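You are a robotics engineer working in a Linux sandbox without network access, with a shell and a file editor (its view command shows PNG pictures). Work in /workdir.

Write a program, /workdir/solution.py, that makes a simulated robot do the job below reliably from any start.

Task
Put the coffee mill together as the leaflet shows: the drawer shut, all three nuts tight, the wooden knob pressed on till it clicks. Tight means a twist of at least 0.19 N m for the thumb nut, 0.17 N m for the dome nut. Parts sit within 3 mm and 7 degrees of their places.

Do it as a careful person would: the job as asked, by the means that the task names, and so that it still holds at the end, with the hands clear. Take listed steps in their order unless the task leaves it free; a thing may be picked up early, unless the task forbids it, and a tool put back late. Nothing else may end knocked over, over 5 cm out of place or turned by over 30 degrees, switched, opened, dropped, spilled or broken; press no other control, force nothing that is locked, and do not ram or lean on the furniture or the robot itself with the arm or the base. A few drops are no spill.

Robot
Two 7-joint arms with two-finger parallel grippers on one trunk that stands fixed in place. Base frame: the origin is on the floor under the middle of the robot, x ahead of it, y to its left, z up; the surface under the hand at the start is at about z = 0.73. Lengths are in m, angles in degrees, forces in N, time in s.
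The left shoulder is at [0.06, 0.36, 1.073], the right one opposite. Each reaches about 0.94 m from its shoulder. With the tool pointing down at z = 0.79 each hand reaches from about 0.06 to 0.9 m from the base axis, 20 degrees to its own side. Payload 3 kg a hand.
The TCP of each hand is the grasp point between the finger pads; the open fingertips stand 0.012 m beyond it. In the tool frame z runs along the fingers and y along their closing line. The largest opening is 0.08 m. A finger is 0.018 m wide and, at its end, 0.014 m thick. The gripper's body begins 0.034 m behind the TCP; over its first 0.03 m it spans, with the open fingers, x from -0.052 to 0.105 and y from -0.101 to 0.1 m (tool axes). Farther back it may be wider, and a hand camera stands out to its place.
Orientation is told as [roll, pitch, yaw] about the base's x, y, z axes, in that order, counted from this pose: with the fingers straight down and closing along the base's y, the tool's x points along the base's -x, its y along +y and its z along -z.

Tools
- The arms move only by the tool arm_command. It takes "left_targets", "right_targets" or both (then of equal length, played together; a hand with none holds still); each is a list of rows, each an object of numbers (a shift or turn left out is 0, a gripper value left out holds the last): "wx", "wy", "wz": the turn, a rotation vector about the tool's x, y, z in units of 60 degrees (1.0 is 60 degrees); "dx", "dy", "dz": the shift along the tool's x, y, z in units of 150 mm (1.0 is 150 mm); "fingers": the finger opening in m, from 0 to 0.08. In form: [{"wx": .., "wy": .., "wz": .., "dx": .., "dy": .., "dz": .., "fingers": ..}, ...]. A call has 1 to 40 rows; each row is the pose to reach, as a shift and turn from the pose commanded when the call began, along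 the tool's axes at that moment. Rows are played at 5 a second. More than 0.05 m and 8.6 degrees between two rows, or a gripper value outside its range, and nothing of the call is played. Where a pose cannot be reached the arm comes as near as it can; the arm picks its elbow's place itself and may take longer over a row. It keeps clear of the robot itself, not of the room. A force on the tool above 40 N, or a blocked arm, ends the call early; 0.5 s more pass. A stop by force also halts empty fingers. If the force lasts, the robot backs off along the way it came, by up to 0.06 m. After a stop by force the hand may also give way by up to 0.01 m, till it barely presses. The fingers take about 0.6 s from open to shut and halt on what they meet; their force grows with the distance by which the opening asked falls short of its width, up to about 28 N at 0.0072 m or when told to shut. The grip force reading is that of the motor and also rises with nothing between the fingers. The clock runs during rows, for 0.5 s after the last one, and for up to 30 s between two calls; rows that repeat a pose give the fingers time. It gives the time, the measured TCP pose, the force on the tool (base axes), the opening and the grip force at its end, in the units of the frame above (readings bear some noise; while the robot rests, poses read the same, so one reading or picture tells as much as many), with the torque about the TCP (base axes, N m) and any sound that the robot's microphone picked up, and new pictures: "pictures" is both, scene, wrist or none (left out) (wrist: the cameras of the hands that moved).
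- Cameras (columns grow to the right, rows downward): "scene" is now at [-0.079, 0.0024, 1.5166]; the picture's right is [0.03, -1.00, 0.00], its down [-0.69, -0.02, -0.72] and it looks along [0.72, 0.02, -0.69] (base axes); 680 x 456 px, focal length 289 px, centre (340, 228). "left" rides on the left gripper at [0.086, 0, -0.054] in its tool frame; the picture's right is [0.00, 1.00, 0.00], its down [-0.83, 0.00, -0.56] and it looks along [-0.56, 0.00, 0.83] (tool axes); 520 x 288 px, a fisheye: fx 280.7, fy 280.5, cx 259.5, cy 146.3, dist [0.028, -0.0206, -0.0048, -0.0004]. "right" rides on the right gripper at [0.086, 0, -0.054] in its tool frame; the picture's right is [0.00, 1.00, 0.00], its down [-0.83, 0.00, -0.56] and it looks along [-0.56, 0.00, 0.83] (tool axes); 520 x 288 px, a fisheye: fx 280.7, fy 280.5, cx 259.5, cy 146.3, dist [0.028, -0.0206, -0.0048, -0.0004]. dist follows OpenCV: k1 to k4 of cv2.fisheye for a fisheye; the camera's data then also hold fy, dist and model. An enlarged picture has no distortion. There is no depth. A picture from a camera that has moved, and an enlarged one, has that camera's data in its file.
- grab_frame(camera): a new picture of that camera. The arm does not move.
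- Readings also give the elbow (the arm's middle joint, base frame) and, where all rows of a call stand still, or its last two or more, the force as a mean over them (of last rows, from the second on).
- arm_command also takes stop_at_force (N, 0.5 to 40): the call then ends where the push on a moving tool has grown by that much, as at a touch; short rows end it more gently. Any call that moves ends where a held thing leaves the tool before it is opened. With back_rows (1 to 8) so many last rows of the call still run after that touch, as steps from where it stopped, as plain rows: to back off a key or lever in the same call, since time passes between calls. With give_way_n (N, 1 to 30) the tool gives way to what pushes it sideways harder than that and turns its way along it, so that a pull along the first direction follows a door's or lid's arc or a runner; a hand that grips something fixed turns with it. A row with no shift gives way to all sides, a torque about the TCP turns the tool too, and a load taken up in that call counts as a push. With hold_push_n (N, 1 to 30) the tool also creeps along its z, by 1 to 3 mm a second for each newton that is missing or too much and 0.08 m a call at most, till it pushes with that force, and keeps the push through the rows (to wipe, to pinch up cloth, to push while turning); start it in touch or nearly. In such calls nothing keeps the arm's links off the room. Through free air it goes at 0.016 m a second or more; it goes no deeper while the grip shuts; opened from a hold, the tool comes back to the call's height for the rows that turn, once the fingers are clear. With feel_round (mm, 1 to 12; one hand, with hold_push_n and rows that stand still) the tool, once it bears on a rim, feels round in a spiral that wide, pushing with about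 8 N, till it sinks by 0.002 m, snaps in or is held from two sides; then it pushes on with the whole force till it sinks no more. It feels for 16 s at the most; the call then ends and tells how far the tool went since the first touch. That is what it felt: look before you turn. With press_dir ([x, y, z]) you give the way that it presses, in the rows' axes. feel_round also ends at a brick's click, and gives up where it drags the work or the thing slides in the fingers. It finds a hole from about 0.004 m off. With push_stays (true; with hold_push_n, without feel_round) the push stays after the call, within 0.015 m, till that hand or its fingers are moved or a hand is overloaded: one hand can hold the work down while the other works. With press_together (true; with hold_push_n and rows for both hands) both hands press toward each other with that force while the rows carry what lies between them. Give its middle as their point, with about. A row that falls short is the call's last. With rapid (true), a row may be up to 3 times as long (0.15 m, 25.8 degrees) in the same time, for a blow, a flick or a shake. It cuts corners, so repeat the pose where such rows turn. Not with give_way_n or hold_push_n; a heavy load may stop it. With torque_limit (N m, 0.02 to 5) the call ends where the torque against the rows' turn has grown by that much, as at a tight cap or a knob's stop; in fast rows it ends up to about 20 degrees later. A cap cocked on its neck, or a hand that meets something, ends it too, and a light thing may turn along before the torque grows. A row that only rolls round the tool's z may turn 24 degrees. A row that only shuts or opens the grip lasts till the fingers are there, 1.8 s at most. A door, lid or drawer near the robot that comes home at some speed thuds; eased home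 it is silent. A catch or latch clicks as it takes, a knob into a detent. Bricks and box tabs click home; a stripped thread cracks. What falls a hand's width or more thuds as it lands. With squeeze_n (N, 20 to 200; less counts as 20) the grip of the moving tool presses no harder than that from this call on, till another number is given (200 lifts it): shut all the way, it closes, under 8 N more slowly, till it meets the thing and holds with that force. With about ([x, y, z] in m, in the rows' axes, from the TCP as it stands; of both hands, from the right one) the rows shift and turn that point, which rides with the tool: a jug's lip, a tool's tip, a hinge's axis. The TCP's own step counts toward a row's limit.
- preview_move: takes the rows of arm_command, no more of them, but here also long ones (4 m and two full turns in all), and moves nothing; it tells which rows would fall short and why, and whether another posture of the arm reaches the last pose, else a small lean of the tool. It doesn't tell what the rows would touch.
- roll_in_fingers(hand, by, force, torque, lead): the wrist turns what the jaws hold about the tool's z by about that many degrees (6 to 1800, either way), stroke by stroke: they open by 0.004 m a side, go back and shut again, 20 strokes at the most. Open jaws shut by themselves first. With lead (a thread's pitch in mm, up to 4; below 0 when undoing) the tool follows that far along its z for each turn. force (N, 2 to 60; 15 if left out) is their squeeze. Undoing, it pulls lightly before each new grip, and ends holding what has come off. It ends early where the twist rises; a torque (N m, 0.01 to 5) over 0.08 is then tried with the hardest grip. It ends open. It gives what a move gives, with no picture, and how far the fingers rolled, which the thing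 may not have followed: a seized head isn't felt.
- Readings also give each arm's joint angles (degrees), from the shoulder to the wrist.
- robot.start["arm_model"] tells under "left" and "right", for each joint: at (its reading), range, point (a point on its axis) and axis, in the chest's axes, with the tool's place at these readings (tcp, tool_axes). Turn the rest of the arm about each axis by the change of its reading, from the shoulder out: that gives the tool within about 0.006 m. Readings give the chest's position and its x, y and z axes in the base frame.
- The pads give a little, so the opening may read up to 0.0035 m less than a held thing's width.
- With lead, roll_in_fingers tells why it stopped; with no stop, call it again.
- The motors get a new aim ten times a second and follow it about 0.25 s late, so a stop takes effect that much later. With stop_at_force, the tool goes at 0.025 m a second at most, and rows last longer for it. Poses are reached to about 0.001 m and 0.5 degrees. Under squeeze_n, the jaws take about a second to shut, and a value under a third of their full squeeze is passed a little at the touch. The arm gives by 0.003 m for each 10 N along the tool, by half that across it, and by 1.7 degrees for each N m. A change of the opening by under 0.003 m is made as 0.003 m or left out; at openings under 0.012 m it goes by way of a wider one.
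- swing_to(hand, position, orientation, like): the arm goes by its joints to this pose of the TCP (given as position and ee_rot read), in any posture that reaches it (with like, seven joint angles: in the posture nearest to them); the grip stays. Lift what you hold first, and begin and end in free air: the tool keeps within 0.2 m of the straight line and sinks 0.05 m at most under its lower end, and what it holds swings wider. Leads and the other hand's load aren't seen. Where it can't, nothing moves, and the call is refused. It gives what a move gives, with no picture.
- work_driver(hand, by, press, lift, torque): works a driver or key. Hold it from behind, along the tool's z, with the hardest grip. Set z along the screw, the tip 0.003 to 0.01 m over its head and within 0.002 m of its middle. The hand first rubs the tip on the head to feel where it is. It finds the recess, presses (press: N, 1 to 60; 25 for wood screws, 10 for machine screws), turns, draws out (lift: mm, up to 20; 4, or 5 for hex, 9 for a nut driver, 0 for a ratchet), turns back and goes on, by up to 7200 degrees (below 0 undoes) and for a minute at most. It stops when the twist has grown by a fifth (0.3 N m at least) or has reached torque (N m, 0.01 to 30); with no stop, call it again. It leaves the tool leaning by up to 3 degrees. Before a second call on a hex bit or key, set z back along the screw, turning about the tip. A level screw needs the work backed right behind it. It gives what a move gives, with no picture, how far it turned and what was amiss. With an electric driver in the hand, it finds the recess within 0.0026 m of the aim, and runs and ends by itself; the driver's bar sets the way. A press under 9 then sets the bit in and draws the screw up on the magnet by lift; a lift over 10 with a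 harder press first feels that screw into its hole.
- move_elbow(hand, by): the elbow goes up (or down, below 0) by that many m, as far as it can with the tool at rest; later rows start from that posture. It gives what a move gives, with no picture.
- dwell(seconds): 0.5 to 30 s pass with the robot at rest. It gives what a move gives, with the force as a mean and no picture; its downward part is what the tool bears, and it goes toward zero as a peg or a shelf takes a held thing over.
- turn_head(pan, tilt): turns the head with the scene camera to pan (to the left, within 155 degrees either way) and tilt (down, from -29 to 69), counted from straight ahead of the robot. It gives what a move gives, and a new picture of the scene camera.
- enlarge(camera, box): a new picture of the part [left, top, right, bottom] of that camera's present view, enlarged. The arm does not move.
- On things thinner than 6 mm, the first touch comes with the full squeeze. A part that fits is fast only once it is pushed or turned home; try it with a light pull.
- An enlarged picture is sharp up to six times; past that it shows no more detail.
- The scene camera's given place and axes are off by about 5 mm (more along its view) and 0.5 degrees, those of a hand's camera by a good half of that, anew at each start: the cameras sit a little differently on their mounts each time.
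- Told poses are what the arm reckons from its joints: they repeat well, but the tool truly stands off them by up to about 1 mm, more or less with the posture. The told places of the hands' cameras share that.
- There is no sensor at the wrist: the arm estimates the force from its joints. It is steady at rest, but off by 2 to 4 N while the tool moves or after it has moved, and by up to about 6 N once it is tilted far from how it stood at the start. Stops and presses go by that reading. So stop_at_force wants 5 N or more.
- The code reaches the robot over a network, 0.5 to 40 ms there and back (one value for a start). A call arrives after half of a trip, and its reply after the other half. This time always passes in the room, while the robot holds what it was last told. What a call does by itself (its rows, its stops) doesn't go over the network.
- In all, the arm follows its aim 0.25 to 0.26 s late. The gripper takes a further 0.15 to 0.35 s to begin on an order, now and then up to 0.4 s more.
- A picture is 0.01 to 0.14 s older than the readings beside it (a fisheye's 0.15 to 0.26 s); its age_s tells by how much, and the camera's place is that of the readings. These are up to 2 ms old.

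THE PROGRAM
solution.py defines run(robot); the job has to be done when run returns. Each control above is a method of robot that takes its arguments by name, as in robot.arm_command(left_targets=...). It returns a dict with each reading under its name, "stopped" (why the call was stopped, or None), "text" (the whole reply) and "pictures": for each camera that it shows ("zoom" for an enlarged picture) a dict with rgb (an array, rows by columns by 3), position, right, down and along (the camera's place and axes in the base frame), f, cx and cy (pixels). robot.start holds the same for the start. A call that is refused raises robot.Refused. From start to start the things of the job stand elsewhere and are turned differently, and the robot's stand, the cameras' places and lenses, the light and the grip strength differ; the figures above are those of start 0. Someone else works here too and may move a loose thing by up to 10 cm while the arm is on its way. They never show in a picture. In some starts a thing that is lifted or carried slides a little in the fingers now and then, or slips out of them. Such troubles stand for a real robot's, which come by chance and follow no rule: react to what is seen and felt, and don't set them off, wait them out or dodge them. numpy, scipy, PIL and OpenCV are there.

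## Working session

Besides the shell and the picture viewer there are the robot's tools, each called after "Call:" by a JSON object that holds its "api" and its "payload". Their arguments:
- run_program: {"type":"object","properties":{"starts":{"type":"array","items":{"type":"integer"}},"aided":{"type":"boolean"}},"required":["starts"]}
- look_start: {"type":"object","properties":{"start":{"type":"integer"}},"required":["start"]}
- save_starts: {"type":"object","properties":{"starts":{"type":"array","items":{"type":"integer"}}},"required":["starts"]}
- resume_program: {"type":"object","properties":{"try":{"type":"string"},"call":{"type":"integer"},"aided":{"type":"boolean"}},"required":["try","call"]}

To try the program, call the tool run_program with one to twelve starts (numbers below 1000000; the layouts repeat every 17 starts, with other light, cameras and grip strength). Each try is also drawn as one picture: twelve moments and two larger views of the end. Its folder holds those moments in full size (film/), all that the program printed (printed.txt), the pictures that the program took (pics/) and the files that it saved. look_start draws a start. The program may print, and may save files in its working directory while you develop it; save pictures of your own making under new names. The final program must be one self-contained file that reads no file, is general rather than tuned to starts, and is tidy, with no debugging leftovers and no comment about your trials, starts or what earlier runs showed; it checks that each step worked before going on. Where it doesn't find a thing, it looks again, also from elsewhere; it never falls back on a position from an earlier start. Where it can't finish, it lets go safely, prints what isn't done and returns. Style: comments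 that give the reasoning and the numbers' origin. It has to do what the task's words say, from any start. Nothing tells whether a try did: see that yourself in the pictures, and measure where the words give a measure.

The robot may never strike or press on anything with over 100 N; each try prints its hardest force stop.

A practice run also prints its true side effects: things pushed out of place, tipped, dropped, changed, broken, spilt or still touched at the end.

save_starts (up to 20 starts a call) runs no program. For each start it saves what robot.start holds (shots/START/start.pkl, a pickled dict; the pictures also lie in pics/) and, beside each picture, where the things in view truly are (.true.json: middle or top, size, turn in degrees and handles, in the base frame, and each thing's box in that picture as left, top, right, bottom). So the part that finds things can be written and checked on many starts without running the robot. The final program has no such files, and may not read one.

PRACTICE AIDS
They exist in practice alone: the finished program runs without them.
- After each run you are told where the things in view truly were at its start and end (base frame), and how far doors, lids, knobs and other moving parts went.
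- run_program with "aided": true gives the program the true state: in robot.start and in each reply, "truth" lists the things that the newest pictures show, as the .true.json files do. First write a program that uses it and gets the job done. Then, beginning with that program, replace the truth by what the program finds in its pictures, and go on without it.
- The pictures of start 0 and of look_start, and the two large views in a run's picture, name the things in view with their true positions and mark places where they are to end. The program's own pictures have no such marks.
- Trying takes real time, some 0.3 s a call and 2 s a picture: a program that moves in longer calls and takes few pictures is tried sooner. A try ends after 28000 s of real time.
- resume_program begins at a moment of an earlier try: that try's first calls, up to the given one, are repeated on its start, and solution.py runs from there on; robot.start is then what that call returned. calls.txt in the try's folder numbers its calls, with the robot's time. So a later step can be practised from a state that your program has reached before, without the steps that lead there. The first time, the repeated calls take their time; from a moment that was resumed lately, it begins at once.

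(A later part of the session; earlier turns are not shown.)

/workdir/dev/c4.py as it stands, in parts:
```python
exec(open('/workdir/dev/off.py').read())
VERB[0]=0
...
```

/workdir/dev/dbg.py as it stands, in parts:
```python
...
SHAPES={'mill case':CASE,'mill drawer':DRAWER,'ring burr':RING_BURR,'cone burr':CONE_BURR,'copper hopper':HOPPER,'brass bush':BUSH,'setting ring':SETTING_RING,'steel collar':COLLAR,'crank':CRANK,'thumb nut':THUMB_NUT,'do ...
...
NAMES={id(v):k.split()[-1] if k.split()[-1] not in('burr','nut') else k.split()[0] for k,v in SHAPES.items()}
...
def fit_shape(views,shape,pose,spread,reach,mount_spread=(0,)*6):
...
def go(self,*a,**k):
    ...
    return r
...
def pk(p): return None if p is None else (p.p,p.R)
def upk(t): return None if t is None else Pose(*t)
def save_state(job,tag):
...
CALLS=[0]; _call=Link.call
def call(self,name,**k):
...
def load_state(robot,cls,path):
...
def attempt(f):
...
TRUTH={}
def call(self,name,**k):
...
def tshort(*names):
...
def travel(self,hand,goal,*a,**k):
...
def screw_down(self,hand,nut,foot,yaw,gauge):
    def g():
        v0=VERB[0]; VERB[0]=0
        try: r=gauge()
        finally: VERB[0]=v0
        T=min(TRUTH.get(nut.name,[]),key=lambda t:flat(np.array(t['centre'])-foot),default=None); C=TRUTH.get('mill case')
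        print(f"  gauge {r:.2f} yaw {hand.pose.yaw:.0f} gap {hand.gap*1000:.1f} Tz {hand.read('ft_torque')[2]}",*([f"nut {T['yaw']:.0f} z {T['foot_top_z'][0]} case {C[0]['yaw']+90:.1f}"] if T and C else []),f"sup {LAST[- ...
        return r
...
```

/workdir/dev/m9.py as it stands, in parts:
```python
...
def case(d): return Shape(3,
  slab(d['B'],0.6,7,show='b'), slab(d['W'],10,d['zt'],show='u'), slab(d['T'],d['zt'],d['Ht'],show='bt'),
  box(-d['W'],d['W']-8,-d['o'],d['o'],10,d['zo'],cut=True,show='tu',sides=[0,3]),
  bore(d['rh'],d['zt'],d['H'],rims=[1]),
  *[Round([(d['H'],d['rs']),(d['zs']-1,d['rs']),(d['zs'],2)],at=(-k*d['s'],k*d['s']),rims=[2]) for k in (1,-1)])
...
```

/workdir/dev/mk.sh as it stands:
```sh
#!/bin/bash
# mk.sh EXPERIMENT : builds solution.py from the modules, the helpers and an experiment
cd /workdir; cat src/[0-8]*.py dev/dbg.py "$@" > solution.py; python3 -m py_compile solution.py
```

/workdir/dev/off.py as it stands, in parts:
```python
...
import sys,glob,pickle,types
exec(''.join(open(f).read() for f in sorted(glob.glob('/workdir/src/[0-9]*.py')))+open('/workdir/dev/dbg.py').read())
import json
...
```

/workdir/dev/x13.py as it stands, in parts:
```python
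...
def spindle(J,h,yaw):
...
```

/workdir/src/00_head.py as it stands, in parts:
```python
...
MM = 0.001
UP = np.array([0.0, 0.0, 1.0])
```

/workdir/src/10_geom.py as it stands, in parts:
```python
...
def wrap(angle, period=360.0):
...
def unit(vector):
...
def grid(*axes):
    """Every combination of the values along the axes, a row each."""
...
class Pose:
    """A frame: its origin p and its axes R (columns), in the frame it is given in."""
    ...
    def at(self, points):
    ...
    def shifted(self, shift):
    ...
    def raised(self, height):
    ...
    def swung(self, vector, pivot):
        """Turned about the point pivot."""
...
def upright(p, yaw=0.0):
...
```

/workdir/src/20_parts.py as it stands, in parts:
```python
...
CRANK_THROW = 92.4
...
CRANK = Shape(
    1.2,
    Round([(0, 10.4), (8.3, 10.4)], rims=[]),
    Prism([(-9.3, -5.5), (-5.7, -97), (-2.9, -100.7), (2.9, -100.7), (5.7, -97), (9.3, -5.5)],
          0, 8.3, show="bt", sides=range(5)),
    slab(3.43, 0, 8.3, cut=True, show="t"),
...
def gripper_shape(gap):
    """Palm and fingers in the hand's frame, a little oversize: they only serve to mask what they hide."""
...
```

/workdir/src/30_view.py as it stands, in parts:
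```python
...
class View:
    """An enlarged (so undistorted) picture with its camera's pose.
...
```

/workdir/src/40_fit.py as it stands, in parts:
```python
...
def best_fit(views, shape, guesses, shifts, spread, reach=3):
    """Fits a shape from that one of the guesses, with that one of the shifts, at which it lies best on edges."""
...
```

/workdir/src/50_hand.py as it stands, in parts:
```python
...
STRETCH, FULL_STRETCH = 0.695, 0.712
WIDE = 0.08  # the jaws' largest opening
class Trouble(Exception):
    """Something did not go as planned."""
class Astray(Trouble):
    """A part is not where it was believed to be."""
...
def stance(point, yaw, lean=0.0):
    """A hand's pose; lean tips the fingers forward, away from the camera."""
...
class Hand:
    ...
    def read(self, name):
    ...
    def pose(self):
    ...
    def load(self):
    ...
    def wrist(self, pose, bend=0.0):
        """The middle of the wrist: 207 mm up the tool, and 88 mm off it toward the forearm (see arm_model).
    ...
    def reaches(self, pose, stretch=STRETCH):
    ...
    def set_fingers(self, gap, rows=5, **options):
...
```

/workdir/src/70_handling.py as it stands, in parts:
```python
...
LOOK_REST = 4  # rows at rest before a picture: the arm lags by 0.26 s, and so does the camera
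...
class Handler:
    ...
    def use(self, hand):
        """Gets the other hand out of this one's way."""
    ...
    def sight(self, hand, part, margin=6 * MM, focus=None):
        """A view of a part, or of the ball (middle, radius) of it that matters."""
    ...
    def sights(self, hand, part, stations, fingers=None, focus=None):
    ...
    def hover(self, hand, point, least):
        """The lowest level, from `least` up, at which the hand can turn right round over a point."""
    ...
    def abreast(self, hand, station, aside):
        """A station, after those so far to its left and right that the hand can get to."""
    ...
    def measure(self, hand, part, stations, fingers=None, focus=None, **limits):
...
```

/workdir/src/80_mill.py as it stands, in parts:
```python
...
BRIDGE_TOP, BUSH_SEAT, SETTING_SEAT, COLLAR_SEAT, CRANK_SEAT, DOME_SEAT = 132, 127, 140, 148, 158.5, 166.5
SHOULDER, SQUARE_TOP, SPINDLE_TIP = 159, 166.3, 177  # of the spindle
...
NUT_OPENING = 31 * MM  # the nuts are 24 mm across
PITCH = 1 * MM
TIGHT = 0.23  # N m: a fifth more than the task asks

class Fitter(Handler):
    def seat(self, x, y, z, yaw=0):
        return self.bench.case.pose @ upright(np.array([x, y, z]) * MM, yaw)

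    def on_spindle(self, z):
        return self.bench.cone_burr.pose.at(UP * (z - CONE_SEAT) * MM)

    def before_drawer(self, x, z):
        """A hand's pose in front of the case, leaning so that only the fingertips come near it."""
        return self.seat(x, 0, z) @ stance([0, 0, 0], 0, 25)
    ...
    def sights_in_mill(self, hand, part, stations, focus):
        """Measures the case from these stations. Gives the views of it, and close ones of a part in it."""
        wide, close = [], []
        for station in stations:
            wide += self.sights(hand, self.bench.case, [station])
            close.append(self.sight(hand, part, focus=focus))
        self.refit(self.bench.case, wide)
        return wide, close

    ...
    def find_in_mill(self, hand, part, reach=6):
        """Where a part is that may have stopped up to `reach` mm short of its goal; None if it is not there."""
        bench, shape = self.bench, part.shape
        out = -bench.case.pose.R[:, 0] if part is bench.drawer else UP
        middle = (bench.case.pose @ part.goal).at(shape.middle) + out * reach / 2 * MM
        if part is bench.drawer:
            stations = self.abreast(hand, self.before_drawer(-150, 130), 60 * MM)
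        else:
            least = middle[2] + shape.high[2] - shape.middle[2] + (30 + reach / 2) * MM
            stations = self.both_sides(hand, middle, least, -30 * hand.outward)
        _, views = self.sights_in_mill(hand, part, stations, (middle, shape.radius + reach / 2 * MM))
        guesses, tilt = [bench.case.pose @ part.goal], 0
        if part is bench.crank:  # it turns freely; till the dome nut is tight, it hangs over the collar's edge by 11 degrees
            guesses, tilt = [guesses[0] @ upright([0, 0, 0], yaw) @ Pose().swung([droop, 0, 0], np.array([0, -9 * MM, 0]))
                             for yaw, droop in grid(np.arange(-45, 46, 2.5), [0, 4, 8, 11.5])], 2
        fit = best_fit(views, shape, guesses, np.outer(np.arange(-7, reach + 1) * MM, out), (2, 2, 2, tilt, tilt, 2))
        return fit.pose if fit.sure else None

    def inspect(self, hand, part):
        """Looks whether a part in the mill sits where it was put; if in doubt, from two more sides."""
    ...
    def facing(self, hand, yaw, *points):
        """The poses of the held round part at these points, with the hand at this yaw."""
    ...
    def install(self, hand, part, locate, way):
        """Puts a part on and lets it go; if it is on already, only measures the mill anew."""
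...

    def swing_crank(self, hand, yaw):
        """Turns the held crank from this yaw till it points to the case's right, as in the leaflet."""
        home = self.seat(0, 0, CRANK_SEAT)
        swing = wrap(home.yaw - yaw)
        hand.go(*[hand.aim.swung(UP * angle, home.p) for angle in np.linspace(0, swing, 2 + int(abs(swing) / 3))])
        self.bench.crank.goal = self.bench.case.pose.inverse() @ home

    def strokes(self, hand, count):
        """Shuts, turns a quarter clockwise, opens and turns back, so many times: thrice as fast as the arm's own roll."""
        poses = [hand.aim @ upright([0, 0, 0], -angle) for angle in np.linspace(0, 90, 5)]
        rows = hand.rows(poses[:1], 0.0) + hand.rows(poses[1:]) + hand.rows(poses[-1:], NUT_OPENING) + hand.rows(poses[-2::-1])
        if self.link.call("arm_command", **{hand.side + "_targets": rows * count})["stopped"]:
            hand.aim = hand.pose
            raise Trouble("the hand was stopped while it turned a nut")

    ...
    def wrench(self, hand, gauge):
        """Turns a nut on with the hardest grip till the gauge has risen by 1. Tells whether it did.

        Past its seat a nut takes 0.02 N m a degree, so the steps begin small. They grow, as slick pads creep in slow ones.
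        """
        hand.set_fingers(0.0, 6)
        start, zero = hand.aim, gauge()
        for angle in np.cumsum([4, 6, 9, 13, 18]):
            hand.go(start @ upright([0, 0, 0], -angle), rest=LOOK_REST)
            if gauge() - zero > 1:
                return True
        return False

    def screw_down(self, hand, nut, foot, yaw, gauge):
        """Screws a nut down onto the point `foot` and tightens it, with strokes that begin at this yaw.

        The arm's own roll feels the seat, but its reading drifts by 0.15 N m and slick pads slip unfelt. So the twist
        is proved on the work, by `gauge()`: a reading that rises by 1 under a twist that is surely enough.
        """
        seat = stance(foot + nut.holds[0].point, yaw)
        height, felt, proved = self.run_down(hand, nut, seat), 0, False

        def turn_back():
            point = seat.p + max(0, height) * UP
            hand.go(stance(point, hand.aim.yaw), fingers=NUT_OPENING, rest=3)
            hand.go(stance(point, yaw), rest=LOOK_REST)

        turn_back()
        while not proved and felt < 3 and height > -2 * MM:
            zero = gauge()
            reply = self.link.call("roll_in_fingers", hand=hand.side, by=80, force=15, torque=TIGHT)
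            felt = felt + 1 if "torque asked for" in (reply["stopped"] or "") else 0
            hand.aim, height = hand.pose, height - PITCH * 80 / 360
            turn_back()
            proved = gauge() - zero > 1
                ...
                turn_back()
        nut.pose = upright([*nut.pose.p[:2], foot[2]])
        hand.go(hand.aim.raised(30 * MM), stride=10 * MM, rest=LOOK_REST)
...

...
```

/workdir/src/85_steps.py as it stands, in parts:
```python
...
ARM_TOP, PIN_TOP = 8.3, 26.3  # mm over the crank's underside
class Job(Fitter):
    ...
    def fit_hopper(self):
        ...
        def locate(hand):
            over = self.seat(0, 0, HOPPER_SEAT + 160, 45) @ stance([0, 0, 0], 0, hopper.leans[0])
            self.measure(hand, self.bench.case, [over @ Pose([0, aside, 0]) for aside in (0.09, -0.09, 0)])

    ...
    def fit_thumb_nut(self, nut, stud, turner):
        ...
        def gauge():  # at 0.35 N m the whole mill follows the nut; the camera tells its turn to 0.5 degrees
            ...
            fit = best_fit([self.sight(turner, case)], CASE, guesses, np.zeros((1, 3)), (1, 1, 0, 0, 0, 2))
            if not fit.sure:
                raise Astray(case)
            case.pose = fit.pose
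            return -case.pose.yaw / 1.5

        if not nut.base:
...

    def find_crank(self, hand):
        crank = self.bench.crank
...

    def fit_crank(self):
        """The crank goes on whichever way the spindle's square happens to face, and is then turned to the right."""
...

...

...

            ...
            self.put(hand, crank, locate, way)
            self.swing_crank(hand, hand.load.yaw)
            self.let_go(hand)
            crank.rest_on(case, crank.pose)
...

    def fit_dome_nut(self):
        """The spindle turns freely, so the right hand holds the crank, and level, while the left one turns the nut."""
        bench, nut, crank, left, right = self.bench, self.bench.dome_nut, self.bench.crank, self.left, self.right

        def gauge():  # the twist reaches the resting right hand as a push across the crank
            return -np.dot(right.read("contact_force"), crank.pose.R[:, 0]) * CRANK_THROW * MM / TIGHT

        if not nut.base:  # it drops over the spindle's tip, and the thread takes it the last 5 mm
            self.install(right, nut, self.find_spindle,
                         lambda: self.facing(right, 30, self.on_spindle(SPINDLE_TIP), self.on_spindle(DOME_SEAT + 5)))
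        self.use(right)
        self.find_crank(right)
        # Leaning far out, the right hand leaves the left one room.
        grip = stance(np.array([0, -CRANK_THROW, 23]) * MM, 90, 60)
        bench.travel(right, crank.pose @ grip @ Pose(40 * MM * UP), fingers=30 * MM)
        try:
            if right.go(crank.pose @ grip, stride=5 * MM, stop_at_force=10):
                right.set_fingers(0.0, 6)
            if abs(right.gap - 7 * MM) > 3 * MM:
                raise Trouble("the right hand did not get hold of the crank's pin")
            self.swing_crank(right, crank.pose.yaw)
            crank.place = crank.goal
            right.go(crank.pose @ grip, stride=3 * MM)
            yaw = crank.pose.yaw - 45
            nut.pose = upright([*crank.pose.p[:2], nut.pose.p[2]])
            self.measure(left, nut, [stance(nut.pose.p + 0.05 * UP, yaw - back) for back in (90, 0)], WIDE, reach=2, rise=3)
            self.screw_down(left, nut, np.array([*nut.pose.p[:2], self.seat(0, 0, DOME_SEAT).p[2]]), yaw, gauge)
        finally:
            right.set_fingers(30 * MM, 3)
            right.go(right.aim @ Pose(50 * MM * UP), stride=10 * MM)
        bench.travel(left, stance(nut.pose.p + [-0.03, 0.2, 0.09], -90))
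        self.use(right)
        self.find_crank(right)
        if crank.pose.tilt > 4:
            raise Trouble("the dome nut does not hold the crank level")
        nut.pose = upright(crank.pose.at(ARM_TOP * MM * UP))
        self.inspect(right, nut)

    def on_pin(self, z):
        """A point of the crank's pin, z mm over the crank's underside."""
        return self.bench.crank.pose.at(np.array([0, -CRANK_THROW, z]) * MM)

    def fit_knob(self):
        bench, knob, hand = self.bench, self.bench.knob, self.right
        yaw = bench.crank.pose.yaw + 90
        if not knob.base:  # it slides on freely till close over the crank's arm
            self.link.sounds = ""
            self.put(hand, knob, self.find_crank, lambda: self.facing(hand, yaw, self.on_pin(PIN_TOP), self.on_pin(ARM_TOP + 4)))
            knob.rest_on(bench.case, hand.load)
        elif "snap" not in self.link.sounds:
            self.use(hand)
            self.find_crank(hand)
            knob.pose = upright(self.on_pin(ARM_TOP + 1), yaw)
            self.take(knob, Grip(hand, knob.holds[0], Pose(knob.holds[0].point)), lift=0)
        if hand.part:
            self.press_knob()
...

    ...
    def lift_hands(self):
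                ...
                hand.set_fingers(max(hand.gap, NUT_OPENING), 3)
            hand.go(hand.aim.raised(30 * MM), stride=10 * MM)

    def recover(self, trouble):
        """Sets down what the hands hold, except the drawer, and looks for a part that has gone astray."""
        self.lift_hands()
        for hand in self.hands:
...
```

```bash
cd /workdir; python3 - <<'E'
p='src/85_steps.py'; s=open(p).read()
s=s.replace("self.measure(hand, self.bench.case, [over @ Pose([0, aside, 0]) for aside in (0.09, -0.09, 0)])","self.measure(hand, self.bench.case, self.abreast(hand, over, 70 * MM))")
s=s.replace('''            if not fit.sure:
                raise Astray(case)
            case.pose = fit.pose
            return -case.pose.yaw / 1.5
''','''            if not fit.sure:
                return np.nan
            case.pose = fit.pose
            return -case.pose.yaw / 1.5
''')
old=s[s.index("    def find_crank(self, hand):"):s.index("    def fit_crank(self):")]
new='''    def on_pin(self, z):
        """A point of the crank's pin, z mm over the crank's underside."""
        return self.bench.crank.pose.at(np.array([0, -CRANK_THROW, z]) * MM)

    def find_crank(self, hand):
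        """Measures the crank, and its pin from close by."""
        crank, pin = self.bench.crank, self.on_pin(ARM_TOP)
        level = self.hover(hand, pin, self.seat(0, 0, CRANK_SEAT + PIN_TOP + 30).p[2])
        stations = [stance([*pin[:2], level], crank.pose.yaw + yaw) for yaw in (150, 30)]
        wide, close = self.sights_in_mill(hand, crank, stations, (pin, 28 * MM))
        fit = best_fit(wide, CRANK, hanging(self.seat(0, 0, CRANK_SEAT)), grid([-2, 0, 2], [-2, 0, 2], [0]) * MM, (2,) * 6)
        fit = fit_shape(wide + close, CRANK, fit.pose, (2,) * 6, 2)
        if not fit.sure or np.linalg.norm(fit.pose.p - self.seat(0, 0, CRANK_SEAT + 1).p) > 4 * MM:
            raise Astray(crank)
        crank.pose = fit.pose

'''
s=s.replace(old,new)
old=s[s.index("    def fit_dome_nut(self):"):s.index("    def fit_knob(self):")]
new='''    def fit_dome_nut(self):
        """The spindle turns freely, so the right hand stops the crank while the left one turns the nut.

        It does not grip it: held a degree askew, the crank would stall the nut short of its seat.
        """
        bench, nut, crank, left, right = self.bench, self.bench.dome_nut, self.bench.crank, self.left, self.right

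        def gauge():  # the twist reaches the resting right hand as a push across the crank
            return -np.dot(right.read("mean force"), crank.pose.R[:, 0]) * CRANK_THROW * MM / TIGHT

        def astride(yaw, x):  # leaning far out leaves the left hand room; the pads span the crank's droop
            return self.seat(0, 0, CRANK_SEAT, yaw) @ stance(np.array([x, 4 - CRANK_THROW, -2]) * MM, 90, 60)

        if not nut.base:  # it drops over the spindle's tip, and the thread takes it the last 5 mm
            self.install(right, nut, self.find_spindle,
                         lambda: self.facing(right, 30, self.on_spindle(SPINDLE_TIP), self.on_spindle(DOME_SEAT + 5)))
        self.use(right)
        self.find_crank(right)
        bench.travel(right, astride(crank.place.yaw, 0) @ Pose(40 * MM * UP), fingers=30 * MM)
        try:
            if not right.go(astride(crank.place.yaw, 0), stride=5 * MM, stop_at_force=10):
                raise Trouble("the right hand did not get astride the crank")
            right.go(*[astride(yaw, 9) for yaw in np.linspace(crank.place.yaw, 0, 10)], rest=2)
            crank.pose = self.seat(0, 0, CRANK_SEAT)
            yaw = crank.pose.yaw - 45
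            self.measure(left, nut, [stance(nut.pose.p + 0.05 * UP, yaw - back) for back in (90, 0)], WIDE, reach=3, rise=3)
            self.screw_down(left, nut, np.array([*nut.pose.p[:2], self.seat(0, 0, DOME_SEAT).p[2]]), yaw, gauge)
        finally:
            right.go(right.aim @ Pose([0, 4 * MM, 0]), right.aim @ Pose([0, 4 * MM, 50 * MM]), stride=10 * MM)
        bench.travel(left, stance(nut.pose.p + [-0.03, 0.2, 0.09], -90))
        self.use(right)
        self.find_crank(right)
        if crank.pose.tilt > 4:
            raise Trouble("the dome nut does not hold the crank level")
        nut.pose = upright(crank.pose.at(ARM_TOP * MM * UP))
        self.inspect(right, nut)

'''
s=s.replace(old,new)
s=s.replace('''            hand.go(hand.aim.raised(30 * MM), stride=10 * MM)

    def recover''','''            hand.go(hand.aim.raised(30 * MM), stride=10 * MM)
            if not hand.reaches(hand.pose, FULL_STRETCH):  # a straight arm follows no rows but those that bend it
                hand.go(hand.pose.shifted(40 * MM * unit(hand.shoulder - hand.wrist(hand.pose))))

    def recover''')
s=s.replace('''            self.swing_crank(hand, hand.load.yaw)
''','''            home = self.seat(0, 0, CRANK_SEAT)
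            hand.go(*[hand.aim.swung(UP * angle, home.p) for angle in np.linspace(0, wrap(home.yaw - hand.load.yaw), 16)])
''')
open(p,'w').write(s)

p='src/80_mill.py'; s=open(p).read()
old=s[s.index("    def swing_crank(self"):s.index("    def strokes(self")]
s=s.replace(old,'')
old=s[s.index("        guesses, tilt = [bench.case.pose @ part.goal], 0"):s.index("        fit = best_fit(views, shape, guesses, np.outer")]
s=s.replace(old,'''        guesses, tilt = (hanging(self.seat(0, 0, CRANK_SEAT)), 2) if part is bench.crank else ([bench.case.pose @ part.goal], 0)
''')
s=s.replace('''class Fitter(Handler):
''','''def hanging(home):
    """The crank's poses on the spindle. Till the dome nut is tight, it droops over the collar's edge by 11 degrees."""
    return [home @ upright([0, 0, 0], yaw) @ Pose().swung([droop, 0, 0], np.array([0, -9 * MM, 0]))
            for yaw, droop in grid(np.arange(-50, 51, 2.5), [0, 4, 8, 11.5])]


class Fitter(Handler):
''')
s=s.replace("            wide += self.sights(hand, self.bench.case, [station])","            wide += self.sights(hand, self.bench.case, [station], WIDE)")
s=s.replace('''            if gauge() - zero > 1:
                return True
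        return False
''','''            risen = gauge() - zero
            if not risen <= 1:
                break
        return risen > 1
''')
old=s[s.index("        turn_back()\n        while not proved"):s.index("        nut.pose = upright([*nut.pose.p[:2], foot[2]])")]
new='''        zero = turn_back()
        while not proved and felt < 3 and height > -2 * MM:
            reply = self.link.call("roll_in_fingers", hand=hand.side, by=80, force=15, torque=TIGHT)
            felt = felt + 1 if "torque asked for" in (reply["stopped"] or "") else 0
            hand.aim, height = hand.pose, height - PITCH * 80 / 360
            reading = turn_back()
            if reading - zero <= 1 and (felt or height < -1 * MM):
                proved = self.wrench(hand, gauge)
                reading = turn_back()
            proved, zero = proved or reading - zero > 1, reading
'''
s=s.replace(old,new)
s=s.replace('''            hand.go(stance(point, yaw), rest=LOOK_REST)
''','''            hand.go(stance(point, yaw), rest=LOOK_REST)
            reading = gauge()
            if np.isnan(reading):
                raise Astray(self.bench.case)
            return reading
''')
open(p,'w').write(s)

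p='dev/dbg.py'; s=open(p).read()
s+='''REC=[0]; _look=Hand.look
def look(self,*a,**k):
    v=_look(self,*a,**k)
    if REC[0]: pickle.dump((cv2.imencode('.png',v.rgb)[1],pk(v.camera),v.f,v.centre,[(NAMES.get(id(a)),pk(b)) for a,b in v.screens],self.gap,pk(self.pose)),open(f'r{CALLS[0]:04d}.pkl','wb'))
    return v
Hand.look=look
'''
s=s.replace("else self.right.read('contact_force'))","else f\"{self.right.read('mean force')} crank {TRUTH['crank'][0]['yaw']+90} tilt {TRUTH['crank'][0]['tilt']} {TRUTH['cone burr'][0]['tilt']}\")")
open(p,'w').write(s)
p='dev/off.py'; s=open(p).read()
s+='''BYNAME={v:[sh for sh in SHAPES.values() if NAMES[id(sh)]==v][0] for v in set(NAMES.values())}
def rec(run,n):
    png,cam,f,c,scr,gap,hp=pickle.load(open(f'/workdir/runs/{run}/r{n:04d}.pkl','rb'))
    v=View({'rgb':cv2.imdecode(png,1),'f':f,'cx':c[0],'cy':c[1]},upk(cam),[(BYNAME[a],upk(b)) for a,b in scr if a]+[(gripper_shape(gap),upk(hp))]); v.hand=upk(hp); v.n=n
    return v
def recs(run): return sorted(int(os.path.basename(f)[1:5]) for f in glob.glob(f'/workdir/runs/{run}/r[0-9]*.pkl'))
'''
open(p,'w').write(s)
E
grep -n "NAMES=" dev/dbg.py
cat > dev/x20.py <<'E'
def run(robot):
    KEEP[0]=0; REC[0]=1
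    J=load_state(robot,Job,'/workdir/runs/040_start3/state_12.pkl' if robot.start['clock']<1400 else '/workdir/runs/040_start12/state_12.pkl')
    B=J.bench; r=J.right; l=J.left; crank=B.crank
    def ring(tag,part,point,level,yaws,radius):
        for yaw in yaws:
            J.sights(r,B.case,[stance([*point[:2],level],yaw)],WIDE); J.sight(r,part,focus=(point,radius))
        print('RING',tag,'ends at call',CALLS[0]); tshort('crank','cone burr','mill case','dome nut')
    tip=J.on_spindle(SPINDLE_TIP)
    ring('tip',B.cone_burr,tip-15*MM*UP,tip[2]+0.04,(-70,-20,30,80,130,170),0.025)
    _w=Fitter.wrench
    def wrench(self,hand,gauge):
        start=hand.aim; r=_w(self,hand,gauge)
        if r:
            for k in range(2):
                hand.set_fingers(NUT_OPENING,4); hand.go(start,rest=3); print('  extra',k); _w(self,hand,lambda:gauge()*0)
        return r
    Fitter.wrench=wrench
    attempt(J.fit_dome_nut); B.dome_nut.done=True
    save_state(J,'13')
    pin=J.on_pin(ARM_TOP)
    ring('pin',crank,pin,J.seat(0,0,CRANK_SEAT+PIN_TOP+32).p[2],[crank.pose.yaw+y for y in (180,150,120,90,60,30,0,-30)],0.028)
    attempt(J.fit_knob); tshort()
E
dev/mk.sh dev/x20.py
```

```text
34:NAMES={id(v):k.split()[-1] if k.split()[-1] not in('burr','nut') else k.split()[0] for k,v in SHAPES.items()}
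```

```bash
cd /workdir; ls; wc -l src/*.py dev/*.py | tail -50; cat dev/x20.py; cat dev/mk.sh
```

```text
__pycache__
dev
pics
runs
shots
solution.py
src
start0
   186 dev/dbg.py
    69 dev/dims.py
    15 dev/e1.py
    24 dev/e2.py
    23 dev/e3.py
    50 dev/e4.py
    17 dev/e5.py
     7 dev/e6.py
    56 dev/joint.py
    83 dev/lib0.py
     6 dev/m1.py
    17 dev/m10.py
    16 dev/m2.py
    12 dev/m3.py
    25 dev/m4.py
    20 dev/m5.py
    16 dev/m6.py
    16 dev/m7.py
    28 dev/m8.py
    26 dev/m9.py
    36 dev/off.py
    51 dev/p1.py
    28 dev/s1.py
    21 dev/s2.py
    14 dev/s3.py
     9 dev/s4.py
    15 dev/s5.py
    15 dev/sheet.py
    12 dev/t1.py
    32 dev/x1.py
    30 dev/x10.py
    27 dev/x11.py
    24 dev/x12.py
    50 dev/x13.py
    15 dev/x14.py
     2 dev/x15.py
     2 dev/x16.py
    21 dev/x17.py
    11 dev/x18.py
    17 dev/x19.py
    17 dev/x2.py
    23 dev/x20.py
    65 dev/x3.py
    34 dev/x4.py
    41 dev/x5.py
    37 dev/x6.py
    58 dev/x7.py
    22 dev/x8.py
     3 dev/x9.py
  3516 total
def run(robot):
    KEEP[0]=0; REC[0]=1
    J=load_state(robot,Job,'/workdir/runs/040_start3/state_12.pkl' if robot.start['clock']<1400 else '/workdir/runs/040_start12/state_12.pkl')
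    B=J.bench; r=J.right; l=J.left; crank=B.crank
    def ring(tag,part,point,level,yaws,radius):
        for yaw in yaws:
            J.sights(r,B.case,[stance([*point[:2],level],yaw)],WIDE); J.sight(r,part,focus=(point,radius))
        print('RING',tag,'ends at call',CALLS[0]); tshort('crank','cone burr','mill case','dome nut')
    tip=J.on_spindle(SPINDLE_TIP)
    ring('tip',B.cone_burr,tip-15*MM*UP,tip[2]+0.04,(-70,-20,30,80,130,170),0.025)
    _w=Fitter.wrench
    def wrench(self,hand,gauge):
        start=hand.aim; r=_w(self,hand,gauge)
        if r:
            for k in range(2):
                hand.set_fingers(NUT_OPENING,4); hand.go(start,rest=3); print('  extra',k); _w(self,hand,lambda:gauge()*0)
        return r
    Fitter.wrench=wrench
    attempt(J.fit_dome_nut); B.dome_nut.done=True
    save_state(J,'13')
    pin=J.on_pin(ARM_TOP)
    ring('pin',crank,pin,J.seat(0,0,CRANK_SEAT+PIN_TOP+32).p[2],[crank.pose.yaw+y for y in (180,150,120,90,60,30,0,-30)],0.028)
    attempt(J.fit_knob); tshort()
#!/bin/bash
# mk.sh EXPERIMENT : builds solution.py from the modules, the helpers and an experiment
cd /workdir; cat src/[0-8]*.py dev/dbg.py "$@" > solution.py; python3 -m py_compile solution.py
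```

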